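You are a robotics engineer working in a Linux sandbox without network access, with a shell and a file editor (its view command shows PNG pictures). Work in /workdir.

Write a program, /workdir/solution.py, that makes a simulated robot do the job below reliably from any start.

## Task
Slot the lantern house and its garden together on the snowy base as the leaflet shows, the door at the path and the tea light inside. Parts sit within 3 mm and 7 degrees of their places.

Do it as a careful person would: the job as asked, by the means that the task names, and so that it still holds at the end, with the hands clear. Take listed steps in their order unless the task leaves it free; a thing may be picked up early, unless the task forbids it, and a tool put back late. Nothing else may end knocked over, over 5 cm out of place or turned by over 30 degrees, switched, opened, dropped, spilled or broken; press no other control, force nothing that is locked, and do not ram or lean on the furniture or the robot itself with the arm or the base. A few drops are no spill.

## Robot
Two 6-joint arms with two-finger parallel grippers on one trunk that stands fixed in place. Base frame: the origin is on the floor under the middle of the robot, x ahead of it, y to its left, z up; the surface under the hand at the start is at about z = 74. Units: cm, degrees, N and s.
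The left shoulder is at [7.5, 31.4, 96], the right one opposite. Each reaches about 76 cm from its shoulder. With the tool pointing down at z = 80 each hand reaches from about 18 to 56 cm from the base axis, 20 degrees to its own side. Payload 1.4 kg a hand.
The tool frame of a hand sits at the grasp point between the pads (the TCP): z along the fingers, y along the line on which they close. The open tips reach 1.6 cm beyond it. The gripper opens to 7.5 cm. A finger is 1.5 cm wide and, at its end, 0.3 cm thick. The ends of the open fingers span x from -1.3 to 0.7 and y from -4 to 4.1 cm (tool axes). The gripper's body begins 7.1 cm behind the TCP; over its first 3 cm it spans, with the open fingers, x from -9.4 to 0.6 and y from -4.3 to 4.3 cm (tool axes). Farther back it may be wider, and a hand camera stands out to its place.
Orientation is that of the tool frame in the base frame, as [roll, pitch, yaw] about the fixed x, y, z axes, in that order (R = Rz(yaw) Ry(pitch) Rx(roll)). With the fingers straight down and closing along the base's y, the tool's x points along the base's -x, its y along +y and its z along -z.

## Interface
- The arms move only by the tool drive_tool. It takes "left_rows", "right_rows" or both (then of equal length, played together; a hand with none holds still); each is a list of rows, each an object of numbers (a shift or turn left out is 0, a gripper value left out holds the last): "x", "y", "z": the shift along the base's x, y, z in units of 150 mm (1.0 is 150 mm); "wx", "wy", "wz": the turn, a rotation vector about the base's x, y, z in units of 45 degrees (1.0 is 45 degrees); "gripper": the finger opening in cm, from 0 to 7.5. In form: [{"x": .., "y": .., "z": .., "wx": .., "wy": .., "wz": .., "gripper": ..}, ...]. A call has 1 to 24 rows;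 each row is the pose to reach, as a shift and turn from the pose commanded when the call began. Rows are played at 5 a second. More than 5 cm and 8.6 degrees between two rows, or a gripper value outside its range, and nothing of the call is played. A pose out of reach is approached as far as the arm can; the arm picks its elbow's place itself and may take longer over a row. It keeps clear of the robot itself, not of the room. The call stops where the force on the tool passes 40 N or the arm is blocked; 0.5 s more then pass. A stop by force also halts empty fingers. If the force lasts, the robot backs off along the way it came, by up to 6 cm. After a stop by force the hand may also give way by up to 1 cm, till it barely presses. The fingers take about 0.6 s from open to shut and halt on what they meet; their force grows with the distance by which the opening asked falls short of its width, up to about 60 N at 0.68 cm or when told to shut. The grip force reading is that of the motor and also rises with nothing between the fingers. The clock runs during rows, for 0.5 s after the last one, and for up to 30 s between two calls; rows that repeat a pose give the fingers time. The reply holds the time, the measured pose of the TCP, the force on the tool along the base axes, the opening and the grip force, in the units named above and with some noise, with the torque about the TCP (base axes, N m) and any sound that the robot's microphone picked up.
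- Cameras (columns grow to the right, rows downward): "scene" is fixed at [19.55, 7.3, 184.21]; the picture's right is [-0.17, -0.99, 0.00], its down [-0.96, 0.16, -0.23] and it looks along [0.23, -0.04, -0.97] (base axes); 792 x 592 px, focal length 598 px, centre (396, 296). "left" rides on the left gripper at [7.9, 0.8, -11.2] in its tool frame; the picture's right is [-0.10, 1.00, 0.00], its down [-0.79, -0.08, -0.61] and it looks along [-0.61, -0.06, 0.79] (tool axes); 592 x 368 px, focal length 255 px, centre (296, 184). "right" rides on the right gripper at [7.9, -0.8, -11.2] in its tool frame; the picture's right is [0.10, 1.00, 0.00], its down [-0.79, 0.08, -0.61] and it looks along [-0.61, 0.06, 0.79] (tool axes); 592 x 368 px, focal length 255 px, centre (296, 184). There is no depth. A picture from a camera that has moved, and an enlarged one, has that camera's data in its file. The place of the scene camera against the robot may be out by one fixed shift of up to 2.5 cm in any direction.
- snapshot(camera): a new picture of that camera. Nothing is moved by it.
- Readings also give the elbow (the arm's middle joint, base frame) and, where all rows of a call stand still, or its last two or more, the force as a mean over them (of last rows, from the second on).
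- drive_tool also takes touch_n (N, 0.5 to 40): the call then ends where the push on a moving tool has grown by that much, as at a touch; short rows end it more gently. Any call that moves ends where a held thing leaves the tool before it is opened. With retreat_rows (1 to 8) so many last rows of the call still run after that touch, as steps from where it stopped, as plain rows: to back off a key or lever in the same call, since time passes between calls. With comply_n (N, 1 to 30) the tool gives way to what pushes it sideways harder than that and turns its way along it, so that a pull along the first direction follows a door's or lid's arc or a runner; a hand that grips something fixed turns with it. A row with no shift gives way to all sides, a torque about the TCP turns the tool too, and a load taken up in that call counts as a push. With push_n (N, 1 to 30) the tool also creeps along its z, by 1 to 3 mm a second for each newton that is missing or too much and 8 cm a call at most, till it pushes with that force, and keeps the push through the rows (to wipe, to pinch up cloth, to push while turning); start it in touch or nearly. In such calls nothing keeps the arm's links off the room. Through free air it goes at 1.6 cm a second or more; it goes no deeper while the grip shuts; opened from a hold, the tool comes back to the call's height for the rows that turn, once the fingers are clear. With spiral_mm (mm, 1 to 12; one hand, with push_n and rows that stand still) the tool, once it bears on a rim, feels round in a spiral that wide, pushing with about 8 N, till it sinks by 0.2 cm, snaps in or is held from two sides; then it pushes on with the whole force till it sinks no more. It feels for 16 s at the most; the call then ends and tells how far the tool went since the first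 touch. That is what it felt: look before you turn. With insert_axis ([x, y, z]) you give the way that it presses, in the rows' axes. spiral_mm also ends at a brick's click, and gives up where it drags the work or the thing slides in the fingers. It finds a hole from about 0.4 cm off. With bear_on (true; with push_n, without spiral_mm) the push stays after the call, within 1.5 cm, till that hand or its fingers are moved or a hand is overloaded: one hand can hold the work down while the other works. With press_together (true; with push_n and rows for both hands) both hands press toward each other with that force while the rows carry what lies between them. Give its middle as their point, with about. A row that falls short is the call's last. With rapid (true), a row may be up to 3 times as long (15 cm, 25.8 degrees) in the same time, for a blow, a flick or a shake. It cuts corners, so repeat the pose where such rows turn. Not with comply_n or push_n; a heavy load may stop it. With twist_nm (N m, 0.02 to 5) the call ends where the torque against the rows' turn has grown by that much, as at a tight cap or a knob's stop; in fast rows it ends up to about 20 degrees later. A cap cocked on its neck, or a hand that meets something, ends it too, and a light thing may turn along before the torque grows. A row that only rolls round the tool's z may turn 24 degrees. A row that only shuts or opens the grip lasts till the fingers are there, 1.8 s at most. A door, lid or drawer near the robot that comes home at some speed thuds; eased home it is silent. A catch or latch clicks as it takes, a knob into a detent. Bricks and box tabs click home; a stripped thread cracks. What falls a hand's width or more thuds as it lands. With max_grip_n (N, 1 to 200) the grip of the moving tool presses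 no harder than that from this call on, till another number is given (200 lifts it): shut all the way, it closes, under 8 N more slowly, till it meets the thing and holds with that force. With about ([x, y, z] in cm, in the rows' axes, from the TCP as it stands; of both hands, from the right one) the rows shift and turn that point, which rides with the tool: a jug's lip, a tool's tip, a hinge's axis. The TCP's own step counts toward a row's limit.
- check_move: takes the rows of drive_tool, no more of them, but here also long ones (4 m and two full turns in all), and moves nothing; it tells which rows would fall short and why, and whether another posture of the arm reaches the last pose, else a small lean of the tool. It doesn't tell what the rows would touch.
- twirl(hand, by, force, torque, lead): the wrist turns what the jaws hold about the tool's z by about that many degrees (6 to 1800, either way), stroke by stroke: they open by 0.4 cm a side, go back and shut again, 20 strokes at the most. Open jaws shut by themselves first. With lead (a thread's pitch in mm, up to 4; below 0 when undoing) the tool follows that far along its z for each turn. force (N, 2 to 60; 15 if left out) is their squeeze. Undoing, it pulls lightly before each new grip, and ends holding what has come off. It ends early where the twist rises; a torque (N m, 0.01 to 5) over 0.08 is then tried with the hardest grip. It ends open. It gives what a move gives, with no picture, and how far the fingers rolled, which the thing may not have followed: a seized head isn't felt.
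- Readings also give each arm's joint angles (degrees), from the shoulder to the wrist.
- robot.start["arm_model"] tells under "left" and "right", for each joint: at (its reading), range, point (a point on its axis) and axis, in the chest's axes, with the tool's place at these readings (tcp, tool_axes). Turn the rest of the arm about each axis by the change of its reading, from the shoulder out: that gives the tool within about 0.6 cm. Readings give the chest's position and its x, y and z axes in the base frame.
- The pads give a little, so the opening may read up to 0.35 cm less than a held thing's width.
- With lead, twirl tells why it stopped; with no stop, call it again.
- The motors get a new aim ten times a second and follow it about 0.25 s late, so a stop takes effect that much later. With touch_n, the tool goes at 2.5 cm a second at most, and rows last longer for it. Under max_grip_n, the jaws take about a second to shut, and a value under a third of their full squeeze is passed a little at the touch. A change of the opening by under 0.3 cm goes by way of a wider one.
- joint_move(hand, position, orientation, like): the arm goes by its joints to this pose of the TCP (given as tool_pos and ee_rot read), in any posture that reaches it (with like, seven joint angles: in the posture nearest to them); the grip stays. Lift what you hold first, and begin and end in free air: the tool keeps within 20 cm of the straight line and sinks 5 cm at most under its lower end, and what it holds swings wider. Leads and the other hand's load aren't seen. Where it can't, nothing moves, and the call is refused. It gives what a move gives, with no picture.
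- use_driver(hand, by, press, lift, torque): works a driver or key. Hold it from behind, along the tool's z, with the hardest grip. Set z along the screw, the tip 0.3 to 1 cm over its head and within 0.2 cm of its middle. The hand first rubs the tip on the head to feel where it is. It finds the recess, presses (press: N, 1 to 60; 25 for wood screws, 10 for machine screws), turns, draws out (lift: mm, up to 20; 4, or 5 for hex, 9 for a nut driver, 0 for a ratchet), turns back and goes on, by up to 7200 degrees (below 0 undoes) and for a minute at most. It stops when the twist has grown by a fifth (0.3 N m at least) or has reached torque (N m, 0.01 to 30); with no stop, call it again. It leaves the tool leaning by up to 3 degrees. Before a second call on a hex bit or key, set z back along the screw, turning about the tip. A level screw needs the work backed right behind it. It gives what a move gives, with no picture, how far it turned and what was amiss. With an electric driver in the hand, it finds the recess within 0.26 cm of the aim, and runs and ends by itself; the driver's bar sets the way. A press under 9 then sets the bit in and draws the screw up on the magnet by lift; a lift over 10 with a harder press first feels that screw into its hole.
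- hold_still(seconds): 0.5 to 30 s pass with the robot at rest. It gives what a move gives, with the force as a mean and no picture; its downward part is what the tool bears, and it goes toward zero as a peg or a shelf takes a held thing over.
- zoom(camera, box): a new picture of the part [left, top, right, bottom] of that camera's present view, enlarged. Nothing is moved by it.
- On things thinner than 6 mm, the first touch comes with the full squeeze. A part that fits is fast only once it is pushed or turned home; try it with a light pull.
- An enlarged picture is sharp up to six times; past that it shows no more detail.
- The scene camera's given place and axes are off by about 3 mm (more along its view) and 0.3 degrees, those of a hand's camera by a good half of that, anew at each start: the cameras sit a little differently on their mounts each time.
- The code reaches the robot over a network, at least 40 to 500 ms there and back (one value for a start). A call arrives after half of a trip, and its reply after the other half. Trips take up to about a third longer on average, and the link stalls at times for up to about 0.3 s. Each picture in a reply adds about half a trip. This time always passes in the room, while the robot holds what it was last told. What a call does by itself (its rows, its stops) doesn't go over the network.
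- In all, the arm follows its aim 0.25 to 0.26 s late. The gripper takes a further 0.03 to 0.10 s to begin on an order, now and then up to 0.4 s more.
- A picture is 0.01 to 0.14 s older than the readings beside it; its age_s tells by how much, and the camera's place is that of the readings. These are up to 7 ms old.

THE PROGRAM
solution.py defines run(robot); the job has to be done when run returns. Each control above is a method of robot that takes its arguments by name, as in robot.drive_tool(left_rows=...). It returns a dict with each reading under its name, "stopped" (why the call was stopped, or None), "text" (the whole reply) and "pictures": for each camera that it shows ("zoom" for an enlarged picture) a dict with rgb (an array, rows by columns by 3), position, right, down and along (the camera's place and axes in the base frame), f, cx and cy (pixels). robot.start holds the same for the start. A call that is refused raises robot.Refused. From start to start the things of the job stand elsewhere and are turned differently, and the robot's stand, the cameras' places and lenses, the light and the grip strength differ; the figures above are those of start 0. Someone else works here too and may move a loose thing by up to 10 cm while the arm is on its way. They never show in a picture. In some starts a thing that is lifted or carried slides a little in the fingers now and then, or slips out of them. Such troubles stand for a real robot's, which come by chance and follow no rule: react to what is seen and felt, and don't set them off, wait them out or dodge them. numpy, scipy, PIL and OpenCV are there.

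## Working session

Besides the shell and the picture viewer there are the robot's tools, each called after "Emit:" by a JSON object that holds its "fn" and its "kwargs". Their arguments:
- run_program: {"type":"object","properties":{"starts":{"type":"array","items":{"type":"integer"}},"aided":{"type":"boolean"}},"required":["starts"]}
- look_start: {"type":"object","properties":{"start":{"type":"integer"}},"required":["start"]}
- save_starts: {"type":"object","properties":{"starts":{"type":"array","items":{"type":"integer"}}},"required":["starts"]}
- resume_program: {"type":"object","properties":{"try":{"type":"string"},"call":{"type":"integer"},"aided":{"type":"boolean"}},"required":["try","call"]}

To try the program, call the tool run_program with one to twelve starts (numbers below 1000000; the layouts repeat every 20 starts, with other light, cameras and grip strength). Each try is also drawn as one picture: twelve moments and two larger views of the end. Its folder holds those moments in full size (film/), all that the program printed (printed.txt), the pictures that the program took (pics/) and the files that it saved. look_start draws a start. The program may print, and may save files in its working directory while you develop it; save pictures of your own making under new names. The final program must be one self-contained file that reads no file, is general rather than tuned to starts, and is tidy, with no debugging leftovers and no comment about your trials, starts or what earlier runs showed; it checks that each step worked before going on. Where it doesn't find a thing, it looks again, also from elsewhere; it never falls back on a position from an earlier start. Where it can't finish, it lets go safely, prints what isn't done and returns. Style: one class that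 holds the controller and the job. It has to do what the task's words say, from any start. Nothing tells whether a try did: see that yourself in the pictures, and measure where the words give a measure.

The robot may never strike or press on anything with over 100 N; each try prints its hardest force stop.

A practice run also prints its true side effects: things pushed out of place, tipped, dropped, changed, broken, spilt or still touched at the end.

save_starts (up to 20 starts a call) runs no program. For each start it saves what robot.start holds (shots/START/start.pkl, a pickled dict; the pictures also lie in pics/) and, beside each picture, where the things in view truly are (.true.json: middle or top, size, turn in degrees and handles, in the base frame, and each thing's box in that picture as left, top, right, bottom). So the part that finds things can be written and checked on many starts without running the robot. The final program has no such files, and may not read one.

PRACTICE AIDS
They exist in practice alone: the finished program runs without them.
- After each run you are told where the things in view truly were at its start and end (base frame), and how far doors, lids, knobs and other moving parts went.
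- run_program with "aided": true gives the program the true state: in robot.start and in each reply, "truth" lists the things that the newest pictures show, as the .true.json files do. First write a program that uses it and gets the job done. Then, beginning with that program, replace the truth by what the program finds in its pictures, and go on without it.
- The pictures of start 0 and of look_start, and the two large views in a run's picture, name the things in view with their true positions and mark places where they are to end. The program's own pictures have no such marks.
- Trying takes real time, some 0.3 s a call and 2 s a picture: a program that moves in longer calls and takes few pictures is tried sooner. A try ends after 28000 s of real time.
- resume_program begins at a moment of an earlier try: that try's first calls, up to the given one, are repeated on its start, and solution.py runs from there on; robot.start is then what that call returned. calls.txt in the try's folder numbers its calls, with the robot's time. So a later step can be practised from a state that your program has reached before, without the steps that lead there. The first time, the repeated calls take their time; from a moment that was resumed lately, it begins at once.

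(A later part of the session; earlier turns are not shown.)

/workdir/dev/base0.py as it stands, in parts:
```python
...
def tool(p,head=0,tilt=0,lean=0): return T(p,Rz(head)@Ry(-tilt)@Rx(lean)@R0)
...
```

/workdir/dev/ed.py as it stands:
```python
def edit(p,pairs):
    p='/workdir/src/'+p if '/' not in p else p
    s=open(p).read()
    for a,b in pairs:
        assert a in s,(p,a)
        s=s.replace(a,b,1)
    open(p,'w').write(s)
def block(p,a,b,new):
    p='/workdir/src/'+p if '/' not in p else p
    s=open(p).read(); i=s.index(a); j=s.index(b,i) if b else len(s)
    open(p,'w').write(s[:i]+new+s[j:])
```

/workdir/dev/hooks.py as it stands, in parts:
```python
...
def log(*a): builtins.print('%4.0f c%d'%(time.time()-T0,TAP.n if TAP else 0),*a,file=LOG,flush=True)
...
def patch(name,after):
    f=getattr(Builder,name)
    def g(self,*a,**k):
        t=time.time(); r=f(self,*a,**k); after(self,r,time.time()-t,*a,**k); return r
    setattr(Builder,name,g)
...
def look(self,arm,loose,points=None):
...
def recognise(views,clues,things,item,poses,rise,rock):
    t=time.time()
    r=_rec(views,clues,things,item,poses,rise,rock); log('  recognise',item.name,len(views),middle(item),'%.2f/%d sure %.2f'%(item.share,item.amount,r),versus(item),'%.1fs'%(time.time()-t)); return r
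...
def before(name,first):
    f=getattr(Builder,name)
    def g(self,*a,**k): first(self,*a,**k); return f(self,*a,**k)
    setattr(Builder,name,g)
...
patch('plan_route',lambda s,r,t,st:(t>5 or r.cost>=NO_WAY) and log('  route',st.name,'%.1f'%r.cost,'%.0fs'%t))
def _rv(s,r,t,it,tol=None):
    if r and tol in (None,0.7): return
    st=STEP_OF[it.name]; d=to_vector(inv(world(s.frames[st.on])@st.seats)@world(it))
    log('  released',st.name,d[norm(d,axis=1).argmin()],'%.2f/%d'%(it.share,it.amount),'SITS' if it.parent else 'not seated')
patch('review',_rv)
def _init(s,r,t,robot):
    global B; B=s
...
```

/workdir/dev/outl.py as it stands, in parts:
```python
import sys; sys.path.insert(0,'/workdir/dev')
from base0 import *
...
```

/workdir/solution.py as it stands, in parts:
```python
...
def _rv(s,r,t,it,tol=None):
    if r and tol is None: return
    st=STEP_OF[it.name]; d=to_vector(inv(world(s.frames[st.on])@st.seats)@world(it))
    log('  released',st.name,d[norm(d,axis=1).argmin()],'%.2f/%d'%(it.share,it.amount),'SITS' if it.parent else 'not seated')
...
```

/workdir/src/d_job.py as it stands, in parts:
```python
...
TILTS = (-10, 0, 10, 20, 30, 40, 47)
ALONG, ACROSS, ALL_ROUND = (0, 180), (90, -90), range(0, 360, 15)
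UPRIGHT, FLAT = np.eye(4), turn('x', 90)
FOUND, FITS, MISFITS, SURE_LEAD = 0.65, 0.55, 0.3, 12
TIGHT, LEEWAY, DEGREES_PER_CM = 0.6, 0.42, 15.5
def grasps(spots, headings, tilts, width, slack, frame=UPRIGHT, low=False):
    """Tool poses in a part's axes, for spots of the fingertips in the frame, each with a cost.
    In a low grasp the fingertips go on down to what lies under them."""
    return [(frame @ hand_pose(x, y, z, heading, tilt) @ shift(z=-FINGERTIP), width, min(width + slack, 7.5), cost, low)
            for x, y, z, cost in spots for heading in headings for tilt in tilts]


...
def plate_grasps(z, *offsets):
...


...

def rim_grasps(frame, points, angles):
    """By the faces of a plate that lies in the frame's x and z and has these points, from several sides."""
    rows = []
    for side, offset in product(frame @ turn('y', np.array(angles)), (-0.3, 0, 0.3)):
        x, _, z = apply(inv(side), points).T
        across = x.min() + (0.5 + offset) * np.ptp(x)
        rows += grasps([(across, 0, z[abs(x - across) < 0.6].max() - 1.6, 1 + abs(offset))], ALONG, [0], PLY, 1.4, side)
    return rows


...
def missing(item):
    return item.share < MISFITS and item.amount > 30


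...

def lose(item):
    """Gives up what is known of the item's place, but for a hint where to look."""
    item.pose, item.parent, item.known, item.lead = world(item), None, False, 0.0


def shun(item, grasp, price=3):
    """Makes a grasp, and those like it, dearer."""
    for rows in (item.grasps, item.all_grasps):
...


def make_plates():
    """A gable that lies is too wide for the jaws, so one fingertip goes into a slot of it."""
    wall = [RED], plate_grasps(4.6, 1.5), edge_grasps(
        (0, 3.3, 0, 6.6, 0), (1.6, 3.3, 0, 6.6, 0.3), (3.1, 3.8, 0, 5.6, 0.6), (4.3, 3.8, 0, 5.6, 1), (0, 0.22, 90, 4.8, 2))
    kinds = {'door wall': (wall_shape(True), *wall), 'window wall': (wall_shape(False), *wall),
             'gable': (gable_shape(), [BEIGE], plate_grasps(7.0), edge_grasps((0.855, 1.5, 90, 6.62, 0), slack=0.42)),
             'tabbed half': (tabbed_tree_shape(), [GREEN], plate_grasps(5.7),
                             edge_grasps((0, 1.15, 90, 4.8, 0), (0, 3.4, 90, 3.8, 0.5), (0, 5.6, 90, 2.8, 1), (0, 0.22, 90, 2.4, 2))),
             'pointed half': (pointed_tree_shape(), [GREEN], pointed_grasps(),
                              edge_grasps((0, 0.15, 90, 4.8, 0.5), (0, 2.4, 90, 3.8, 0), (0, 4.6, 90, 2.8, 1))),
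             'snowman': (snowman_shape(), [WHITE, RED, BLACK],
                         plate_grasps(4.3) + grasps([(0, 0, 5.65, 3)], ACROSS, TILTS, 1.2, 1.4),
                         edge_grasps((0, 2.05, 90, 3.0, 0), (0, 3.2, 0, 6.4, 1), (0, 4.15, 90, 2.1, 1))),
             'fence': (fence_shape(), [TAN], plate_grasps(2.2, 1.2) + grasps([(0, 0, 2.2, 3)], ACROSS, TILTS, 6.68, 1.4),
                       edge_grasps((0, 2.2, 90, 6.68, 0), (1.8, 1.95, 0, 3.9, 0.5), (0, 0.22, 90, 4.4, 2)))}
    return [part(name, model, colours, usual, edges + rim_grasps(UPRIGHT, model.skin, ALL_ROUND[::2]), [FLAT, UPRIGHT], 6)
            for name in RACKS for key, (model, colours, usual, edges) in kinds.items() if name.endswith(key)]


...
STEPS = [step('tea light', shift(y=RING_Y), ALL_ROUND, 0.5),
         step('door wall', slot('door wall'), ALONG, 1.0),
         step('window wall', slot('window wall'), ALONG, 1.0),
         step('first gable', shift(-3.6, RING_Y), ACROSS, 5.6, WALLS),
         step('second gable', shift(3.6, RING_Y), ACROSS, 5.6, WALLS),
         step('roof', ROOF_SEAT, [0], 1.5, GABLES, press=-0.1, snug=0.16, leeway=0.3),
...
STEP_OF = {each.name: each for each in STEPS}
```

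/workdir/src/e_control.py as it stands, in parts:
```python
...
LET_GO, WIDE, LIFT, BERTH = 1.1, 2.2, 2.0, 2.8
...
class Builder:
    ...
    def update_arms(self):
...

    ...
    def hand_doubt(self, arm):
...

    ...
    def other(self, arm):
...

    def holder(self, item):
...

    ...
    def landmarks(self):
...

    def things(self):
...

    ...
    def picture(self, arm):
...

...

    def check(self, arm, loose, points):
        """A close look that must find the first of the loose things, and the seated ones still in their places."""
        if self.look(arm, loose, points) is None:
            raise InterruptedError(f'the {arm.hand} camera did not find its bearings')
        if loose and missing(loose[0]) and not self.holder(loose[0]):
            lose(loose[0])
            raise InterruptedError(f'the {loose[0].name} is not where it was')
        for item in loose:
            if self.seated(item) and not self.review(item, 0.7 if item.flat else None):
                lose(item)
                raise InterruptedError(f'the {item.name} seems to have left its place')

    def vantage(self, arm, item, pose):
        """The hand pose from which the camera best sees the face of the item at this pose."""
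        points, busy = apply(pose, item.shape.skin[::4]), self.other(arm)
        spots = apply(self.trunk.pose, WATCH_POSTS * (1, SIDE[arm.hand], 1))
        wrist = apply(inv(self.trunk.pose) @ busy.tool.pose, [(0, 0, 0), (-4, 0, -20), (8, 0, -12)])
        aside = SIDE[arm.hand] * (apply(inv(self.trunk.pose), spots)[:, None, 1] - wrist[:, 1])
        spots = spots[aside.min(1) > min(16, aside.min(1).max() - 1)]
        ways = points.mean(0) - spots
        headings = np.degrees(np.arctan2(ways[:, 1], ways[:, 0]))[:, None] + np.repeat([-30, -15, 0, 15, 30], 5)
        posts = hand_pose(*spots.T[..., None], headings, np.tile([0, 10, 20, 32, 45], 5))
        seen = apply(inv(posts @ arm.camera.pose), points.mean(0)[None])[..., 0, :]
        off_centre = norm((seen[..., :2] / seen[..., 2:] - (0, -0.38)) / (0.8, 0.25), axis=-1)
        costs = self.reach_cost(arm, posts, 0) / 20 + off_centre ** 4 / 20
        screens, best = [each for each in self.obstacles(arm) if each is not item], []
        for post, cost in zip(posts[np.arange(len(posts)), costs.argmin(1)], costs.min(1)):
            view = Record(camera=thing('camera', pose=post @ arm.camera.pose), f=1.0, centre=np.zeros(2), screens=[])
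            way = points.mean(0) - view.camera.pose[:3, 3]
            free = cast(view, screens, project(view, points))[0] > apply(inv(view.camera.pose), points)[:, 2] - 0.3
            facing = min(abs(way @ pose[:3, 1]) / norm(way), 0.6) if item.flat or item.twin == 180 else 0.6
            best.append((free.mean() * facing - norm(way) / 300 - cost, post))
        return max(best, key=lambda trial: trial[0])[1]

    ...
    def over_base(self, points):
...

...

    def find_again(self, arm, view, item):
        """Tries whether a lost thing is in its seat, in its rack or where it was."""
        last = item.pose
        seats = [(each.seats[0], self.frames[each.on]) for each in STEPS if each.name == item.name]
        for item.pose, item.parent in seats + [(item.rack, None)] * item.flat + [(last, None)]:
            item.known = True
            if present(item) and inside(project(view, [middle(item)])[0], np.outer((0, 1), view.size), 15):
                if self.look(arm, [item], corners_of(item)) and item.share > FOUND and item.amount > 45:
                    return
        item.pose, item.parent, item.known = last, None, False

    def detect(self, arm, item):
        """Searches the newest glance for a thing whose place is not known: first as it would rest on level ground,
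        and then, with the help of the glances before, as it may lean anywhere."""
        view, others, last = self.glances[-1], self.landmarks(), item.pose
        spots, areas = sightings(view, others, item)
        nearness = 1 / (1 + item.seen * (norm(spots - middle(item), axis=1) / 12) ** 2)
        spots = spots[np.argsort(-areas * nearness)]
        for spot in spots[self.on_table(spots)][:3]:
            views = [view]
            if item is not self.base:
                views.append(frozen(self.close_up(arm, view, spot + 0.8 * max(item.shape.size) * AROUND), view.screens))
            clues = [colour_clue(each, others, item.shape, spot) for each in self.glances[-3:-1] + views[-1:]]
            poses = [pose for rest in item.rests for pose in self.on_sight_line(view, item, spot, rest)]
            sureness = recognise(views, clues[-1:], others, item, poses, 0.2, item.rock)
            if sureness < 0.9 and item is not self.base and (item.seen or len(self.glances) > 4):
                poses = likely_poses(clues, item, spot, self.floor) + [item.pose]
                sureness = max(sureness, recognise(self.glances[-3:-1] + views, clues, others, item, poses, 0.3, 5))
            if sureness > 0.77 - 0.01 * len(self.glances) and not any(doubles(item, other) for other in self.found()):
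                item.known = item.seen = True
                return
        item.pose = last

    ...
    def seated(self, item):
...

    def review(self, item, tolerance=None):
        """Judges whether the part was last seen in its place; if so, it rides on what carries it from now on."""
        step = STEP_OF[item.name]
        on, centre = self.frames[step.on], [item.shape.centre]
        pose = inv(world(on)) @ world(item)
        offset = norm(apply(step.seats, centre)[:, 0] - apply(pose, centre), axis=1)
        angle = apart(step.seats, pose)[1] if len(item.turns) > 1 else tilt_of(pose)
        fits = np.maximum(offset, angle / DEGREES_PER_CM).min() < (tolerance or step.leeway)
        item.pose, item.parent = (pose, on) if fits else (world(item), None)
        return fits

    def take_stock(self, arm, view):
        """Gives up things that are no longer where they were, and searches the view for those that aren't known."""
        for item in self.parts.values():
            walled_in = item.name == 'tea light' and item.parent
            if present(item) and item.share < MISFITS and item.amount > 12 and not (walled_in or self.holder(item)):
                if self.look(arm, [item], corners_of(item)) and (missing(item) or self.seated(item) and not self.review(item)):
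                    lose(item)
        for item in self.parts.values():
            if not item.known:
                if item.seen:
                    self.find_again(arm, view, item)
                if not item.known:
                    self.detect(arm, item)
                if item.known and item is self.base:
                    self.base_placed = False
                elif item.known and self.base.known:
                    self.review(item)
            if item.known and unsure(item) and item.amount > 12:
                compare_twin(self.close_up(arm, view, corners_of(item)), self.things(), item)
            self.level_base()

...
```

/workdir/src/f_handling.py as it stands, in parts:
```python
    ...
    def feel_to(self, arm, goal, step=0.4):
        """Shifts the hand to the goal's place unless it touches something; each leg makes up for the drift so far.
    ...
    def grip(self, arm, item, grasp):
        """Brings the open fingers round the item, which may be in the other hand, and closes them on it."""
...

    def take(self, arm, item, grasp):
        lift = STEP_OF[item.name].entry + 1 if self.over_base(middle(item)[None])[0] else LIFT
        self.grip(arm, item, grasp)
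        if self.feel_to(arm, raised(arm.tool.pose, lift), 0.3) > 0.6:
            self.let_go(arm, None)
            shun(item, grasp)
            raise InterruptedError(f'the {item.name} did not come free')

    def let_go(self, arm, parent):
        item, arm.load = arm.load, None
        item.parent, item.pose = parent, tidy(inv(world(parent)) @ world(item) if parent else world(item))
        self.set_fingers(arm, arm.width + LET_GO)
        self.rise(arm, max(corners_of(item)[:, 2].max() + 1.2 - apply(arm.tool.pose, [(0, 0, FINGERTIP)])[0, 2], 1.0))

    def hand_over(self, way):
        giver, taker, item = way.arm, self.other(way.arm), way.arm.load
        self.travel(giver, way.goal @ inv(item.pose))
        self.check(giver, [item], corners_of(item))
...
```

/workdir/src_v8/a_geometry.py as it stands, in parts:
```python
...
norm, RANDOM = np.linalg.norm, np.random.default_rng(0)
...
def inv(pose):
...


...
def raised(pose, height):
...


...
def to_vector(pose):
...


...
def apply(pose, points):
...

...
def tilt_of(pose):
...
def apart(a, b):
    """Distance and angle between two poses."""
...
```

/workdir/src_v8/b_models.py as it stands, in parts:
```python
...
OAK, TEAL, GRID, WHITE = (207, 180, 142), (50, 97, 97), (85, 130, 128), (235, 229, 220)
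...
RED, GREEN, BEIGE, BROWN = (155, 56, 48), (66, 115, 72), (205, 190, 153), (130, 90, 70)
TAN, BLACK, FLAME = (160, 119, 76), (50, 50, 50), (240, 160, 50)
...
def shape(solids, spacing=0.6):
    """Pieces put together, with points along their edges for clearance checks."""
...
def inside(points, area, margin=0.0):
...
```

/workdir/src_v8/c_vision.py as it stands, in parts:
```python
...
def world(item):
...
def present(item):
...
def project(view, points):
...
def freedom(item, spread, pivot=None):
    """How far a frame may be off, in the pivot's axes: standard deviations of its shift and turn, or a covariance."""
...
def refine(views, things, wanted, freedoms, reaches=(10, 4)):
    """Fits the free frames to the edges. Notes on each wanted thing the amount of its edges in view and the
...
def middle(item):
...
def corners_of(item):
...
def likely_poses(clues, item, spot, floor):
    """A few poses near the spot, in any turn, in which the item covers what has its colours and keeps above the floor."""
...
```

```bash
cd /workdir; cp -r src src_v9; cat > /tmp/e.py <<'EOF'
import sys; sys.path.insert(0,'/workdir/dev'); from ed import *
edit('d_job.py',[
("""def rim_grasps(frame, points, angles):""",
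'''def snowman_grasps():
    """By its faces, by the edges of its head, or by those of its hat with the fingertips above the brim."""
    hat = [grasps([(0, 0, 5.6 + 0.6 * abs(np.sin(np.radians(tilt))), 6)], ACROSS, [tilt], 1.2, 1.4) for tilt in TILTS]
    return sum(hat, plate_grasps(4.3) + grasps([(0, 0, 3.8, 3)], ACROSS, TILTS, 2.1, 1.4))


def rim_grasps(frame, points, angles):'''),
("""[WHITE, RED, BLACK],
                         plate_grasps(4.3) + grasps([(0, 0, 5.65, 3)], ACROSS, TILTS, 1.2, 1.4),
""","""[WHITE, RED, BLACK], snowman_grasps(),
"""),
])
block('e_control.py',"    def check(self","    def vantage(",'''    def check(self, arm, loose, points):
        """A close look that must find the first of the loose things where it was, and the seated ones in their places."""
        places = [middle(item) for item in loose]
        if self.look(arm, loose, points) is None:
            raise InterruptedError(f'the {arm.hand} camera did not find its bearings')
        for item, place in zip(loose, places):
            gone = item is loose[0] and not self.holder(item) and (missing(item) or norm(middle(item) - place) > 1.5)
            if gone or self.seated(item) and not self.review(item):
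                lose(item)
                raise InterruptedError(f'the {item.name} is not where it was')

    def has_stayed(self, arm, item):
        """Whether a glance shows nothing against the item's being where it was."""
        view = self.picture(arm)
        refine([view], self.things(), self.landmarks(), [freedom(arm.tool, self.hand_doubt(arm))], (8, 4))
        self.update_arms()
        return item.share > FITS or item.amount < 30

''')
block('e_control.py',"    def find_again(self","    def detect(",'''    def find_again(self, arm, view, item):
        """Tries whether a lost thing is in its seat, in its rack or where it was.
        The longer it is found nowhere else, the less it takes to believe that."""
        last, glances = item.pose, len(self.glances)
        seats = [(each.seats[0], self.frames[each.on]) for each in STEPS if each.name == item.name]
        for item.pose, item.parent in seats + [(item.rack, None)] * item.flat + [(last, None)]:
            item.known, ease = True, min(glances, 6) if item.parent and item.placings else 1
            if present(item) and inside(project(view, [middle(item)])[0], np.outer((0, 1), view.size), 15):
                if self.look(arm, [item], corners_of(item)) and item.share > FOUND - 0.02 * ease and item.amount > 47 - 2 * ease:
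                    return
        item.pose, item.parent, item.known = last, None, False

''')
edit('d_job.py',[("FOUND, FITS, MISFITS, SURE_LEAD = 0.65,","FOUND, FITS, MISFITS, SURE_LEAD = 0.67,")])
edit('e_control.py',[
("""                poses = likely_poses(clues, item, spot, self.floor) + [item.pose]
                sureness = max(sureness, recognise(self.glances[-3:-1] + views, clues, others, item, poses, 0.3, 5))
""","""                place, poses = middle(item), likely_poses(clues, item, spot, self.floor) + [item.pose]
                second = recognise(self.glances[-3:-1] + views, clues, others, item, poses, 0.3, 5)
                sureness = max(sureness, second) if norm(middle(item) - place) < 1 else second
"""),
])
block('e_control.py',"    def review(self","    def take_stock(",'''    def locked(self, item):
        """Whether the part is shut in, or held in its place by later ones."""
        carries = any(item.name in each.supports and self.seated(self.parts[each.name]) for each in STEPS)
        return self.seated(item) and (carries or item.name == 'tea light')

    def review(self, item, tolerance=None):
        """Judges whether the part was last seen in its place; if so, it rides on what carries it from now on."""
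        step = STEP_OF[item.name]
        on = self.frames[step.on]
        pose = inv(world(on)) @ world(item)
        misses = seat_misses(item, step.seats, pose)
        fits = misses.min() < (tolerance or step.leeway)
        item.pose, item.parent = (step.seats[misses.argmin()] if item.flat else pose, on) if fits else (world(item), None)
        return fits

''')
edit('e_control.py',[
("""        for item in self.parts.values():
            walled_in = item.name == 'tea light' and item.parent
            if present(item) and item.share < MISFITS and item.amount > 12 and not (walled_in or self.holder(item)):
""","""        for item in self.parts.values():
            may_be_hidden = item.flat and self.seated(item) and not all(other.known for other in self.parts.values())
            doubtful = item.share < MISFITS and item.amount > 12 and not (may_be_hidden or self.locked(item))
            if present(item) and doubtful and not self.holder(item):
"""),
])
edit('d_job.py',[
("""def lose(item):""",'''def seat_misses(item, seats, pose):
    """How far the pose is from each of the seats, with angles counted as distances.
    A plate that is home in its slot stands upright by itself, so its foot tells more than its lean."""
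    if item.flat:
        misses = to_vector(inv(seats) @ pose) * [1, 1, 1, 0.35, 1, 0.6]
        misses[:, 2] = np.maximum(misses[:, 2], -misses[:, 2] / 3)
        offset, angle = norm(misses[:, :3], axis=1), norm(misses[:, 3:], axis=1)
    else:
        offset = norm(apply(seats, [item.shape.centre])[:, 0] - apply(pose, [item.shape.centre]), axis=1)
        angle = apart(seats, pose)[1] if len(item.turns) > 1 else tilt_of(pose)
    return np.maximum(offset, angle / DEGREES_PER_CM)


def lose(item):'''),
])
block('f_handling.py',"    def take(self","    def let_go(",'''    def take(self, arm, item, grasp):
        """Grips the item and lifts it clear. On the base it may bind in a slot, and then the base would come along."""
        on_base = self.over_base(middle(item)[None])[0]
        self.grip(arm, item, grasp)
        start = arm.tool.pose
        free = self.feel_to(arm, raised(start, LIFT), 0.3) < 0.6
        if free and on_base:
            clear = raised(start, max(STEP_OF[item.name].entry + 1, LIFT))
            free = self.has_stayed(arm, self.base) and self.feel_to(arm, clear, 0.3) < 0.6
        if not free:
            self.feel_to(arm, start, 0.3)
            self.let_go(arm, None)
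            shun(item, grasp)
            lose(item)
            raise InterruptedError(f'the {item.name} did not come free')

''')
edit('/workdir/dev/hooks.py',[("if r and tol in (None,0.7): return","if r and tol is None: return"),
("""def _rv(s,r,t,it,tol=None):""","""before('review',lambda s,it,*a:setattr(it,'was',world(it)))
def _rv(s,r,t,it,tol=None):"""),("@st.seats)@world(it))\n    log('  released'","@st.seats)@it.was)\n    log('  released'"),
("patch('review',_rv)","patch('review',_rv)\npatch('has_stayed',lambda s,r,t,arm,it:log('  NOTE stayed',r,'%.2f/%d'%(it.share,it.amount)))")])
EOF
python3 /tmp/e.py; grep -n FOUND src/*.py; bash dev/make.sh; export OMP_NUM_THREADS=1; (time bash dev/pa.sh) 2>&1 | cut -c1-220 | tail -30
```

```text
src/d_job.py:8:FOUND, FITS, MISFITS, SURE_LEAD = 0.67, 0.55, 0.3, 12
src/e_control.py:421:                if self.look(arm, [item], corners_of(item)) and item.share > FOUND - 0.02 * ease and item.amount > 47 - 2 * ease:
0 base l (-8 -2 135) [tea l l12] l2.8 l0.6 l0.6 r1.1 r1.1 l2.9 [chimn r10] r3.6 l0.9 l1.1 r3.3 r4.7 l0.9 l0.8 6s
1 base r (-8 0 135) l3.9 l0.7 l0.6 r0.8 r0.8 r1.1 l1.1 l0.9 l1.2 r2.1 r3.5 l0.8 l0.7 5s
2 base l (-4 0 135) l2.0 l0.9 l0.7 r0.8 r0.8 r1.1 r1.6 l0.8 l1.1 r2.1 r3.0 l0.9 l0.7 6s
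3 base l (0 -6 -15) l2.3 l4.0 l0.9 l0.9 l1.2 r1.6 r1.2 l1.2 l0.8 r2.2 r4.0 l0.7 l0.5 5s
4 base l (-8 0 120) l2.5 l0.7 l0.6 r1.0 r1.1 r1.3 l1.1 l0.8 l1.0 r2.3 r4.9 l0.8 l0.8 4s
5 base l (-8 -2 -90) [tea l l7] r3.0 l0.7 l0.8 l1.2 r1.1 r1.6 r1.6 l1.2 l0.9 r5.8 r3.2 l0.9 l0.7 6s
6 [roof r1] base l (-6 -4 -15) l2.1 l0.8 l0.6 l0.9 r1.2 r1.7 l4.0 l1.2 l0.8 r2.4 r3.6 l0.7 l0.6 7s
7 base l (-8 -2 90) l2.0 l0.8 l0.6 l0.8 l0.9 r4.3 r1.0 l0.6 l1.0 r2.1 l3.0 l0.6 l0.6 5s
8 base l (-6 2 -120) l4.2 l0.6 l0.6 l0.8 l0.8 r2.9 l1.1 l0.6 l0.6 l3.8 l3.2 l0.6 l0.6 5s
9 [chimn l3] base l (-8 0 105) l3.2 l0.7 l0.7 r1.1 r1.6 r5.3 l2.7 l1.0 l1.1 r3.3 r7.3 l4.3 l2.2 9s
10 base l (-6 0 75) l2.1 l0.9 l0.6 l0.7 l0.8 r0.9 [chimn r3] l0.8 l0.5 l0.6 r2.0 l2.8 l0.6 l0.5 5s
11 l2.0 l0.8 l0.6 l0.8 l0.9 r0.9 r1.1 l0.7 l1.1 l4.8 r2.2 l0.6 l0.5 3s
12 base r (-4 -4 180) l2.0 l0.9 l0.7 r0.9 r0.8 r0.8 [chimn r10] r6.6 l0.9 l1.0 r2.4 r2.3 l0.7 l0.6 6s
13 base r (-8 2 135) l3.1 l0.6 l0.6 r1.0 r1.0 r1.8 l1.0 l7.3 l1.1 r3.2 r3.4 l1.0 l1.0 5s
14 base l (-8 0 135) l3.4 l0.7 l0.6 r0.8 r0.8 r1.9 [chimn r8] r6.7 l0.9 l1.1 r2.1 r2.5 l0.9 l0.7 5s
15 base l (-6 -2 -75) l2.0 l0.9 l0.7 l0.9 r1.0 r1.1 l0.9 l1.1 l0.7 r4.1 r3.2 l0.6 l0.5 5s
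16 l2.2 l0.7 l0.7 l1.2 r1.0 r1.1 l2.5 l0.9 l1.1 r5.1 r2.3 l0.7 l0.6 2s
17 base l (-8 0 75) [chimn l13] l3.0 l0.6 l0.6 l1.1 l1.7 [roof r6] l3.4 r2.5 l0.8 l0.8 r3.8 l7.2 l7.5 l3.7 10s
18 [chimn r1] base l (-8 0 105) l2.5 l0.7 l0.6 r0.9 r1.0 r1.1 r1.3 l3.5 l1.0 r2.1 r4.7 l1.2 l1.2 8s
19 base l (0 -6 -60) l1.9 l1.8 l1.0 l0.9 r1.0 r1.1 l0.9 l1.2 l0.8 r3.5 r3.8 l0.6 l0.5 5s

real	0m57.833s
user	1m50.058s
sys	0m3.952s
```

Emit:
{"fn": "run_program", "kwargs": {"starts": [155,156,157,158,160,163,165,166,169,172,174,189], "aided": true}}

```text
start 155: the program ran to its end; ended at 964 s after 858 calls; force stops 0; side effects: none; picture: runs/037_start155/film.png
truly, at the start (base frame, cm): snowy base middle [38.5, 7.0, 76.2], turned -90.0 degrees; battery tea light middle [51.9, 14.7, 76.6], turned 177.0 degrees; door wall middle [27.5, 28.5, 78.2], turned -90.0 degrees; window wall middle [33.0, 28.5, 78.2], turned -90.0 degrees; gable wall middle [30.5, -9.5, 79.5], turned 0.0 degrees; gable wall middle [30.5, -14.7, 79.5], turned 0.0 degrees; folded roof middle [42.5, -12.6, 78.3], turned -95.0 degrees; chimney middle [50.5, 8.7, 76.9], turned -32.0 degrees; tabbed tree half middle [38.5, 33.0, 78.8], turned -90.0 degrees; pointed tree half middle [28.5, -20.2, 79.0], turned 0.0 degrees; tabbed tree half middle [38.5, 24.5, 78.8], turned -90.0 degrees; pointed tree half middle [37.0, -20.2, 79.0], turned 0.0 degrees; picket fence middle [44.5, 32.5, 76.8], turned -90.0 degrees; snowman middle [44.5, 24.0, 78.1], turned -90.0 degrees; teal project board middle [39.5, 7.0, 74.9], turned -90.0 degrees
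truly, at the end (base frame, cm): snowy base middle [37.4, 1.3, 76.2], turned -30.0 degrees; battery tea light middle [38.6, 3.4, 78.8], turned 103.0 degrees; door wall middle [37.2, 1.0, 79.4], turned 150.0 degrees; window wall middle [40.0, 5.9, 79.4], turned -30.0 degrees; gable wall middle [35.4, 5.3, 81.7], turned 60.0 degrees; gable wall middle [41.7, 1.6, 81.7], turned 60.0 degrees; folded roof middle [38.6, 3.4, 85.2], turned -31.0 degrees; chimney middle [40.3, 2.4, 87.7], turned -31.0 degrees; tabbed tree half middle [43.9, -3.9, 80.0], turned 150.0 degrees; pointed tree half middle [43.9, -3.9, 81.2], turned 60.0 degrees; tabbed tree half middle [31.9, 8.4, 80.0], turned -30.0 degrees; pointed tree half middle [31.9, 8.4, 81.2], turned 60.0 degrees; picket fence middle [30.0, -1.2, 78.1], turned 150.0 degrees; snowman middle [37.0, -5.3, 79.3], turned -30.0 degrees
The lantern house and its garden are built.

start 156: the program ran to its end; ended at 1191 s after 831 calls; force stops 0; side effects: none; picture: runs/037_start156/film.png
truly, at the start (base frame, cm): snowy base middle [39.5, 6.3, 76.2], turned -175.0 degrees; battery tea light middle [57.1, 26.8, 76.6], turned -151.0 degrees; door wall middle [32.5, 28.5, 78.2], turned -90.0 degrees; window wall middle [38.0, 28.5, 78.2], turned -90.0 degrees; gable wall middle [35.5, -9.5, 79.5], turned 0.0 degrees; gable wall middle [35.5, -14.7, 79.5], turned 0.0 degrees; folded roof middle [56.3, -24.3, 77.9], turned -159.0 degrees; chimney middle [58.4, 5.0, 76.9], turned -79.0 degrees; tabbed tree half middle [43.5, 33.0, 78.8], turned -90.0 degrees; pointed tree half middle [33.5, -20.2, 79.0], turned 0.0 degrees; tabbed tree half middle [43.5, 24.5, 78.8], turned -90.0 degrees; pointed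 tree half middle [42.0, -20.2, 79.0], turned 0.0 degrees; picket fence middle [49.5, 32.5, 76.8], turned -90.0 degrees; snowman middle [49.5, 24.0, 78.1], turned -90.0 degrees; teal project board middle [44.5, 7.0, 74.9], turned -90.0 degrees
truly, at the end (base frame, cm): snowy base middle [39.5, 6.3, 76.2], turned -175.0 degrees; battery tea light middle [39.8, 3.7, 78.8], turned 116.0 degrees; door wall middle [39.4, 6.6, 79.4], turned 4.0 degrees; window wall middle [39.9, 1.0, 79.4], turned 4.0 degrees; gable wall middle [43.3, 4.1, 81.7], turned -85.0 degrees; gable wall middle [36.1, 3.6, 81.7], turned 94.0 degrees; folded roof middle [39.7, 3.9, 85.1], turned -176.0 degrees; chimney middle [37.8, 3.7, 87.7], turned 4.0 degrees; tabbed tree half middle [31.1, 6.8, 80.0], turned -175.0 degrees; pointed tree half middle [31.1, 6.8, 81.2], turned 95.0 degrees; tabbed tree half middle [48.0, 3.5, 80.0], turned 5.0 degrees; pointed tree half middle [48.0, 3.6, 81.2], turned 95.0 degrees; picket fence middle [44.2, 12.5, 78.1], turned -175.0 degrees; snowman middle [36.0, 11.7, 79.3], turned -175.0 degrees
the chimney is not where it was; looking round
The lantern house and its garden are built.

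start 157: the program ran to its end; ended at 1225 s after 908 calls; force stops 0; side effects: none; picture: runs/037_start157/film.png
truly, at the start (base frame, cm): snowy base middle [52.1, 9.0, 76.2], turned 93.0 degrees; battery tea light middle [64.0, 22.3, 76.6], turned 35.0 degrees; door wall middle [40.3, 33.4, 78.2], turned -88.0 degrees; window wall middle [45.8, 33.7, 78.2], turned -88.0 degrees; gable wall middle [44.9, -4.4, 79.5], turned 2.0 degrees; gable wall middle [45.1, -9.6, 79.5], turned 2.0 degrees; folded roof middle [63.0, -17.5, 77.9], turned -147.0 degrees; chimney middle [70.7, 7.1, 76.0], turned 136.0 degrees; tabbed tree half middle [51.1, 38.4, 78.8], turned -88.0 degrees; pointed tree half middle [43.3, -15.2, 79.0], turned 2.0 degrees; tabbed tree half middle [51.5, 29.9, 78.8], turned -88.0 degrees; pointed tree half middle [51.8, -14.8, 79.0], turned 2.0 degrees; picket fence middle [57.2, 38.1, 76.8], turned -88.0 degrees; snowman middle [57.5, 29.6, 78.1], turned -88.0 degrees
truly, at the end (base frame, cm): snowy base middle [45.0, 12.1, 76.2], turned 77.0 degrees; battery tea light middle [42.6, 12.6, 78.8], turned -30.0 degrees; door wall middle [45.3, 12.0, 79.4], turned 77.0 degrees; window wall middle [39.9, 13.3, 79.4], turned 77.0 degrees; gable wall middle [41.8, 9.2, 81.7], turned -13.0 degrees; gable wall middle [43.4, 16.2, 81.7], turned -13.0 degrees; folded roof middle [42.6, 12.7, 85.1], turned 77.0 degrees; chimney middle [43.1, 14.6, 87.7], turned 77.0 degrees; tabbed tree half middle [48.0, 19.9, 80.0], turned 77.0 degrees; pointed tree half middle [48.0, 19.8, 81.2], turned -13.0 degrees; tabbed tree half middle [39.8, 4.8, 80.0], turned 77.0 degrees; pointed tree half middle [39.8, 4.8, 81.2], turned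 -12.0 degrees; picket fence middle [49.6, 5.7, 78.1], turned 77.0 degrees; snowman middle [51.1, 13.8, 79.3], turned 77.0 degrees
The lantern house and its garden are built.

start 158: the program ran to its end; ended at 995 s after 866 calls; force stops 0; side effects: none; picture: runs/037_start158/film.png
truly, at the start (base frame, cm): snowy base middle [48.5, 2.0, 76.2], turned -90.0 degrees; battery tea light middle [60.9, 26.4, 76.6], turned 73.0 degrees; door wall middle [37.5, 23.5, 78.2], turned -90.0 degrees; window wall middle [43.0, 23.5, 78.2], turned -90.0 degrees; gable wall middle [40.5, -14.5, 79.5], turned 0.0 degrees; gable wall middle [40.5, -19.7, 79.5], turned 0.0 degrees; folded roof middle [50.2, -32.9, 77.9], turned 8.0 degrees; chimney middle [36.3, -4.8, 76.9], turned -152.0 degrees; tabbed tree half middle [48.5, 28.0, 78.8], turned -90.0 degrees; pointed tree half middle [38.5, -25.2, 79.0], turned 0.0 degrees; tabbed tree half middle [48.5, 19.5, 78.8], turned -90.0 degrees; pointed tree half middle [47.0, -25.2, 79.0], turned 0.0 degrees; picket fence middle [54.5, 27.5, 76.8], turned -90.0 degrees; snowman middle [54.5, 19.0, 78.1], turned -90.0 degrees; teal project board middle [49.5, 2.0, 74.9], turned -90.0 degrees
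truly, at the end (base frame, cm): snowy base middle [41.7, -2.1, 76.2], turned -90.0 degrees; door wall middle [41.4, -2.1, 79.4], turned -90.0 degrees; window wall middle [47.0, -2.1, 79.4], turned -90.0 degrees; gable wall middle [44.2, 1.5, 81.7], turned 0.0 degrees; gable wall middle [44.2, -5.7, 81.7], turned 0.0 degrees; folded roof middle [44.2, -2.1, 85.1], turned -90.0 degrees; chimney middle [44.2, -4.1, 87.7], turned -90.0 degrees; tabbed tree half middle [40.5, -10.4, 80.0], turned -90.0 degrees; pointed tree half middle [40.5, -10.4, 81.2], turned 0.0 degrees; tabbed tree half middle [45.2, 6.2, 80.0], turned -90.0 degrees; pointed tree half middle [45.2, 6.3, 81.2], turned 0.0 degrees; picket fence middle [35.9, 3.1, 78.1], turned 90.0 degrees; snowman middle [36.1, -5.1, 79.3], turned -90.0 degrees
the base is not where it was; looking round
the fence was not found; looking round
The lantern house and its garden are built.

start 160: the program ran to its end; ended at 1544 s after 973 calls; force stops 0; side effects: none; picture: runs/037_start160/film.png
truly, at the start (base frame, cm): snowy base middle [55.8, 13.0, 76.2], turned -102.0 degrees; battery tea light middle [65.5, 37.3, 76.3], turned -38.0 degrees; door wall middle [37.5, 33.5, 78.2], turned -90.0 degrees; window wall middle [43.0, 33.5, 78.2], turned -90.0 degrees; gable wall middle [40.5, -4.5, 79.5], turned 0.0 degrees; gable wall middle [40.5, -9.7, 79.5], turned 0.0 degrees; folded roof middle [37.7, -22.6, 77.9], turned 98.0 degrees; chimney middle [67.6, -13.4, 75.3], turned -64.0 degrees; tabbed tree half middle [48.5, 38.0, 78.8], turned -90.0 degrees; pointed tree half middle [38.5, -15.2, 79.0], turned 0.0 degrees; tabbed tree half middle [48.5, 29.5, 78.8], turned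 -90.0 degrees; pointed tree half middle [47.0, -15.2, 79.0], turned 0.0 degrees; picket fence middle [54.5, 37.5, 76.8], turned -90.0 degrees; snowman middle [54.5, 29.0, 78.1], turned -90.0 degrees
truly, at the end (base frame, cm): snowy base middle [41.5, 10.1, 76.2], turned 135.0 degrees; battery tea light middle [39.9, 8.3, 78.8], turned 65.0 degrees; door wall middle [41.7, 10.3, 79.4], turned 135.0 degrees; window wall middle [37.8, 6.3, 79.4], turned 135.0 degrees; gable wall middle [42.3, 5.8, 81.7], turned 45.0 degrees; gable wall middle [37.3, 10.9, 81.7], turned 45.0 degrees; folded roof middle [39.8, 8.3, 85.1], turned 135.0 degrees; chimney middle [38.4, 9.8, 87.7], turned -45.0 degrees; tabbed tree half middle [36.5, 16.8, 80.0], turned 135.0 degrees; pointed tree half middle [36.5, 16.8, 81.2], turned 46.0 degrees; tabbed tree half middle [45.0, 1.8, 80.0], turned -45.0 degrees; pointed tree half middle [45.0, 1.8, 81.2], turned 45.0 degrees; picket fence middle [49.3, 10.5, 78.1], turned 136.0 degrees; snowman middle [43.4, 16.2, 79.3], turned 135.0 degrees
the base is not where it was; looking round
no hand can bring the chimney to its place; looking round
The lantern house and its garden are built.

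start 163: the program ran to its end; ended at 1138 s after 990 calls; force stops 0; side effects: none; picture: runs/037_start163/film.png
truly, at the start (base frame, cm): snowy base middle [34.0, 11.0, 76.2], turned -3.0 degrees; battery tea light middle [50.1, 25.7, 76.2], turned 94.0 degrees; door wall middle [21.6, 29.0, 78.2], turned -88.0 degrees; window wall middle [27.1, 29.2, 78.2], turned -88.0 degrees; gable wall middle [25.9, -8.9, 79.5], turned 2.0 degrees; gable wall middle [26.0, -14.1, 79.5], turned 2.0 degrees; folded roof middle [33.2, -27.3, 77.9], turned 160.0 degrees; chimney middle [42.8, -14.1, 76.9], turned -20.0 degrees; tabbed tree half middle [32.5, 33.8, 78.8], turned -88.0 degrees; pointed tree half middle [24.2, -19.6, 79.0], turned 2.0 degrees; tabbed tree half middle [32.7, 25.4, 78.8], turned -88.0 degrees; pointed tree half middle [32.7, -19.4, 79.0], turned 2.0 degrees; picket fence middle [38.5, 33.5, 76.8], turned -88.0 degrees; snowman middle [38.8, 25.1, 78.1], turned -88.0 degrees; teal project board middle [34.3, 7.9, 74.9], turned -88.0 degrees; lantern house leaflet middle [65.6, 1.5, 87.3], turned -88.0 degrees
truly, at the end (base frame, cm): snowy base middle [34.6, 1.9, 76.2], turned -178.0 degrees; battery tea light middle [34.7, -0.6, 78.8], turned 38.0 degrees; door wall middle [34.6, 2.2, 79.4], turned 2.0 degrees; window wall middle [34.8, -3.4, 79.4], turned 2.0 degrees; gable wall middle [38.3, -0.5, 81.7], turned -88.0 degrees; gable wall middle [31.1, -0.7, 81.7], turned -88.0 degrees; folded roof middle [34.7, -0.6, 85.1], turned -178.0 degrees; chimney middle [32.7, -0.6, 87.7], turned 2.0 degrees; tabbed tree half middle [26.3, 2.9, 80.0], turned -178.0 degrees; pointed tree half middle [26.3, 2.9, 81.2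], turned 92.0 degrees; tabbed tree half middle [43.0, -1.3, 80.0], turned 1.0 degrees; pointed tree half middle [43.0, -1.3, 81.2], turned 91.0 degrees; picket fence middle [39.6, 7.9, 78.1], turned 2.0 degrees; snowman middle [31.4, 7.5, 79.3], turned -179.0 degrees
the base slipped out of the fingers; looking round
the tea light is not where it was; looking round
the fence slipped out of the fingers; looking round
The lantern house and its garden are built.

start 165: the program ran to its end; ended at 1419 s after 960 calls; force stops 0; side effects: none; picture: runs/037_start165/film.png
truly, at the start (base frame, cm): snowy base middle [50.6, 6.1, 76.2], turned -19.0 degrees; battery tea light middle [65.6, 23.8, 76.3], turned 98.0 degrees; door wall middle [37.5, 28.5, 78.2], turned -90.0 degrees; window wall middle [43.0, 28.5, 78.2], turned -90.0 degrees; gable wall middle [40.5, -9.5, 79.5], turned 0.0 degrees; gable wall middle [40.5, -14.7, 79.5], turned 0.0 degrees; folded roof middle [59.7, -18.1, 78.3], turned -132.0 degrees; chimney middle [58.5, -8.2, 76.9], turned 2.0 degrees; tabbed tree half middle [48.5, 33.0, 78.8], turned -90.0 degrees; pointed tree half middle [38.5, -20.2, 79.0], turned 0.0 degrees; tabbed tree half middle [48.5, 24.5, 78.8], turned -90.0 degrees; pointed tree half middle [47.0, -20.2, 79.0], turned 0.0 degrees; picket fence middle [54.5, 32.5, 76.8], turned -90.0 degrees; snowman middle [54.5, 24.0, 78.1], turned -90.0 degrees; teal project board middle [49.5, 7.0, 74.9], turned -90.0 degrees
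truly, at the end (base frame, cm): snowy base middle [41.5, 7.4, 76.2], turned 105.0 degrees; battery tea light middle [39.2, 6.7, 78.8], turned -11.0 degrees; door wall middle [41.9, 7.5, 79.4], turned 105.0 degrees; window wall middle [36.5, 5.9, 79.4], turned 105.0 degrees; gable wall middle [40.1, 3.2, 81.7], turned 16.0 degrees; gable wall middle [38.2, 10.2, 81.7], turned 16.0 degrees; folded roof middle [39.2, 6.6, 85.2], turned 105.0 degrees; chimney middle [38.7, 8.6, 87.7], turned 105.0 degrees; tabbed tree half middle [40.5, 15.7, 80.0], turned 105.0 degrees; pointed tree half middle [40.5, 15.7, 81.2], turned 15.0 degrees; tabbed tree half middle [40.4, -1.6, 80.0], turned -75.0 degrees; pointed tree half middle [40.4, -1.6, 81.2], turned 16.0 degrees; picket fence middle [48.5, 3.9, 78.1], turned 105.0 degrees; snowman middle [46.1, 11.7, 79.3], turned 105.0 degrees
the left camera did not find its bearings; looking round
The lantern house and its garden are built.

start 166: the program ran to its end; ended at 1232 s after 892 calls; force stops 1, the hardest at 46 N; side effects: lantern fence is still touched; lantern snowman is still touched; picture: runs/037_start166/film.png
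truly, at the start (base frame, cm): snowy base middle [40.1, 10.8, 76.2], turned 5.0 degrees; battery tea light middle [55.4, 37.9, 76.6], turned 137.0 degrees; door wall middle [29.7, 29.7, 78.2], turned -89.0 degrees; window wall middle [35.2, 29.8, 78.2], turned -89.0 degrees; gable wall middle [33.3, -8.2, 79.5], turned 1.0 degrees; gable wall middle [33.4, -13.4, 79.5], turned 1.0 degrees; folded roof middle [46.8, -4.1, 78.3], turned -179.0 degrees; chimney middle [60.4, 13.0, 76.0], turned -113.0 degrees; tabbed tree half middle [40.7, 34.4, 78.8], turned -89.0 degrees; pointed tree half middle [31.5, -19.0, 79.0], turned 1.0 degrees; tabbed tree half middle [40.8, 25.9, 78.8], turned -89.0 degrees; pointed tree half middle [40.0, -18.8, 79.0], turned 1.0 degrees; picket fence middle [46.7, 34.0, 76.8], turned -89.0 degrees; snowman middle [46.8, 25.5, 78.1], turned -89.0 degrees; teal project board middle [42.1, 8.4, 74.9], turned -89.0 degrees
truly, at the end (base frame, cm): snowy base middle [36.1, 4.4, 76.3], turned -14.0 degrees; door wall middle [36.0, 4.0, 79.4], turned 165.0 degrees; window wall middle [37.3, 9.4, 79.5], turned -15.0 degrees; gable wall middle [33.1, 7.6, 81.7], turned 76.0 degrees; folded roof middle [36.5, 6.6, 85.2], turned -15.0 degrees; chimney middle [28.8, -5.6, 76.9], turned -12.0 degrees; tabbed tree half middle [43.8, 1.1, 80.1], turned 165.0 degrees; pointed tree half middle [43.8, 1.1, 81.3], turned 76.0 degrees; tabbed tree half middle [28.9, 9.8, 80.0], turned -14.0 degrees; pointed tree half middle [28.9, 9.7, 81.2], turned 76.0 degrees; picket fence middle [30.0, -1.9, 78.9], turned 169.0 degrees; snowman middle [37.9, -1.7, 79.3], turned -15.0 degrees; teal project board middle [42.1, 8.4, 74.9], turned -89.0 degrees
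Stopping: row 1 steps farther than a row can; nothing moved
row 1 steps farther than a row can; nothing moved
Not in place: fence

start 169: the program ran to its end; ended at 1214 s after 970 calls; force stops 0; side effects: none; picture: runs/037_start169/film.png
truly, at the start (base frame, cm): snowy base middle [62.0, 10.7, 76.2], turned 91.0 degrees; battery tea light middle [64.4, 37.6, 76.6], turned 113.0 degrees; door wall middle [40.1, 29.4, 78.2], turned -86.0 degrees; window wall middle [45.6, 29.7, 78.2], turned -86.0 degrees; gable wall middle [45.4, -8.3, 79.5], turned 4.0 degrees; gable wall middle [45.8, -13.5, 79.5], turned 4.0 degrees; folded roof middle [63.8, -10.9, 78.3], turned 104.0 degrees; chimney middle [44.8, 20.5, 76.9], turned -23.0 degrees; tabbed tree half middle [50.8, 34.6, 78.8], turned -86.0 degrees; pointed tree half middle [44.1, -19.2, 79.0], turned 4.0 degrees; tabbed tree half middle [51.3, 26.1, 78.8], turned -86.0 degrees; pointed tree half middle [52.6, -18.6, 79.0], turned 4.0 degrees; picket fence middle [56.8, 34.4, 76.8], turned -86.0 degrees; snowman middle [57.3, 26.0, 78.1], turned -86.0 degrees
truly, at the end (base frame, cm): snowy base middle [47.1, 10.1, 76.2], turned -57.0 degrees; battery tea light middle [49.2, 11.5, 78.8], turned 111.0 degrees; door wall middle [46.9, 10.0, 79.4], turned -57.0 degrees; window wall middle [51.6, 13.0, 79.4], turned -57.0 degrees; gable wall middle [47.3, 14.5, 81.7], turned 33.0 degrees; gable wall middle [51.2, 8.4, 81.7], turned 33.0 degrees; folded roof middle [49.3, 11.4, 85.1], turned -57.0 degrees; chimney middle [50.4, 9.8, 87.7], turned -57.0 degrees; tabbed tree half middle [50.6, 2.6, 80.0], turned 123.0 degrees; pointed tree half middle [50.6, 2.6, 81.2],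 turned 33.0 degrees; tabbed tree half middle [45.5, 19.0, 80.0], turned -57.0 degrees; pointed tree half middle [45.5, 19.0, 81.2], turned 33.0 degrees; picket fence middle [39.4, 11.3, 78.1], turned -57.0 degrees; snowman middle [44.0, 4.6, 79.3], turned -57.0 degrees
The lantern house and its garden are built.

start 172: the program ran to its end; ended at 945 s after 888 calls; force stops 0; side effects: none; picture: runs/037_start172/film.png
truly, at the start (base frame, cm): snowy base middle [35.5, 0.3, 76.2], turned 172.0 degrees; battery tea light middle [52.9, 18.6, 76.6], turned 173.0 degrees; door wall middle [28.8, 27.0, 78.2], turned -95.0 degrees; window wall middle [34.3, 26.6, 78.2], turned -95.0 degrees; gable wall middle [28.6, -11.1, 79.5], turned -5.0 degrees; gable wall middle [28.1, -16.3, 79.5], turned -5.0 degrees; folded roof middle [45.8, -18.6, 78.3], turned -95.0 degrees; chimney middle [24.6, -29.3, 75.3], turned 174.0 degrees; tabbed tree half middle [40.2, 30.6, 78.8], turned -95.0 degrees; pointed tree half middle [25.7, -21.6, 79.0], turned -5.0 degrees; tabbed tree half middle [39.4, 22.1, 78.8], turned -95.0 degrees; pointed tree half middle [34.1, -22.3, 79.0], turned -5.0 degrees; picket fence middle [46.1, 29.6, 76.8], turned -95.0 degrees; snowman middle [45.4, 21.1, 78.1], turned -95.0 degrees; teal project board middle [38.9, 4.6, 74.9], turned -95.0 degrees; lantern house leaflet middle [71.7, -2.4, 87.3], turned -94.0 degrees
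truly, at the end (base frame, cm): snowy base middle [35.5, 0.3, 76.2], turned 172.0 degrees; battery tea light middle [35.1, -2.2, 78.8], turned 161.0 degrees; door wall middle [35.5, 0.5, 79.4], turned -8.0 degrees; window wall middle [34.7, -5.0, 79.4], turned -8.0 degrees; gable wall middle [38.7, -2.8, 81.7], turned 82.0 degrees; gable wall middle [31.5, -1.7, 81.7], turned 82.0 degrees; folded roof middle [35.1, -2.3, 85.1], turned 172.0 degrees; chimney middle [33.1, -2.0, 87.7], turned -8.0 degrees; tabbed tree half middle [27.4, 2.7, 80.0], turned 171.0 degrees; pointed tree half middle [27.5, 2.7, 81.2], turned 81.0 degrees; tabbed tree half middle [43.2, -4.4, 80.0], turned -9.0 degrees; pointed tree half middle [43.2, -4.3, 81.2], turned 82.0 degrees; picket fence middle [41.5, 5.2, 78.1], turned 172.0 degrees; snowman middle [33.3, 6.3, 79.3], turned 172.0 degrees
The lantern house and its garden are built.

start 174: the program ran to its end; ended at 1190 s after 826 calls; force stops 0; side effects: none; picture: runs/037_start174/film.png
truly, at the start (base frame, cm): snowy base middle [50.7, 1.9, 76.2], turned 115.0 degrees; battery tea light middle [61.0, 26.7, 76.2], turned -100.0 degrees; door wall middle [32.5, 23.5, 78.2], turned -90.0 degrees; window wall middle [38.0, 23.5, 78.2], turned -90.0 degrees; gable wall middle [35.5, -14.5, 79.5], turned 0.0 degrees; gable wall middle [35.5, -19.7, 79.5], turned 0.0 degrees; folded roof middle [60.3, -26.5, 77.9], turned -15.0 degrees; chimney middle [38.6, -32.5, 75.3], turned -162.0 degrees; tabbed tree half middle [43.5, 28.0, 78.8], turned -90.0 degrees; pointed tree half middle [33.5, -25.2, 79.0], turned 0.0 degrees; tabbed tree half middle [43.5, 19.5, 78.8], turned -90.0 degrees;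 pointed tree half middle [42.0, -25.2, 79.0], turned 0.0 degrees; picket fence middle [49.5, 27.5, 76.8], turned -90.0 degrees; snowman middle [49.5, 19.0, 78.1], turned -90.0 degrees; teal project board middle [44.5, 2.0, 74.9], turned -90.0 degrees
truly, at the end (base frame, cm): snowy base middle [36.4, 2.1, 76.2], turned 135.0 degrees; battery tea light middle [34.8, 0.3, 78.8], turned -151.0 degrees; door wall middle [36.7, 2.3, 79.4], turned -45.0 degrees; window wall middle [32.7, -1.7, 79.4], turned -45.0 degrees; gable wall middle [37.3, -2.2, 81.7], turned 45.0 degrees; gable wall middle [32.2, 2.9, 81.7], turned 45.0 degrees; folded roof middle [34.7, 0.3, 85.1], turned 135.0 degrees; chimney middle [33.3, 1.8, 87.7], turned -45.0 degrees; tabbed tree half middle [31.5, 8.8, 80.0], turned -45.0 degrees; pointed tree half middle [31.5, 8.8, 81.2], turned 45.0 degrees; tabbed tree half middle [39.8, -6.2, 80.0], turned -45.0 degrees; pointed tree half middle [39.9, -6.2, 81.2], turned 45.0 degrees; picket fence middle [44.2, 2.5, 78.1], turned -45.0 degrees; snowman middle [38.3, 8.2, 79.3], turned 135.0 degrees
The lantern house and its garden are built.

start 189: the program ran to its end; ended at 928 s after 729 calls; force stops 0; side effects: none; picture: runs/037_start189/film.png
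truly, at the start (base frame, cm): snowy base middle [62.0, 10.7, 76.2], turned 91.0 degrees; battery tea light middle [64.4, 37.6, 76.6], turned 113.0 degrees; door wall middle [40.1, 29.4, 78.2], turned -86.0 degrees; window wall middle [45.6, 29.7, 78.2], turned -86.0 degrees; gable wall middle [45.4, -8.4, 79.5], turned 4.0 degrees; gable wall middle [45.8, -13.6, 79.5], turned 4.0 degrees; folded roof middle [63.8, -10.9, 78.3], turned 104.0 degrees; chimney middle [44.8, 20.5, 76.9], turned -23.0 degrees; tabbed tree half middle [50.8, 34.6, 78.8], turned -86.0 degrees; pointed tree half middle [44.1, -19.2, 79.0], turned 4.0 degrees; tabbed tree half middle [51.3, 26.1, 78.8], turned -86.0 degrees; pointed tree half middle [52.6, -18.6, 79.0], turned 4.0 degrees; picket fence middle [56.8, 34.4, 76.8], turned -86.0 degrees; snowman middle [57.3, 26.0, 78.1], turned -86.0 degrees
truly, at the end (base frame, cm): snowy base middle [47.0, 10.4, 76.2], turned -57.0 degrees; battery tea light middle [49.2, 11.7, 78.8], turned 116.0 degrees; door wall middle [46.7, 10.2, 79.4], turned -58.0 degrees; window wall middle [51.4, 13.2, 79.4], turned -58.0 degrees; gable wall middle [47.1, 14.8, 81.7], turned 32.0 degrees; gable wall middle [51.0, 8.7, 81.7], turned 32.0 degrees; folded roof middle [49.0, 11.8, 85.2], turned -58.0 degrees; chimney middle [50.1, 10.1, 87.7], turned -58.0 degrees; tabbed tree half middle [51.2, 34.2, 79.7], turned -87.0 degrees; pointed tree half middle [44.1, -19.2, 79.0], turned 4.0 degrees; tabbed tree half middle [45.4, 19.3, 80.0], turned -57.0 degrees; pointed tree half middle [52.6, -18.6, 79.0], turned 4.0 degrees; picket fence middle [56.8, 34.4, 76.8], turned -86.0 degrees; snowman middle [57.3, 26.0, 78.1], turned -86.0 degrees
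the fingers missed the chimney; looking round
Stopping: row 1 steps farther than a row can; nothing moved
Not in place: second tabbed half, first pointed half, second pointed half, snowman, fence
```

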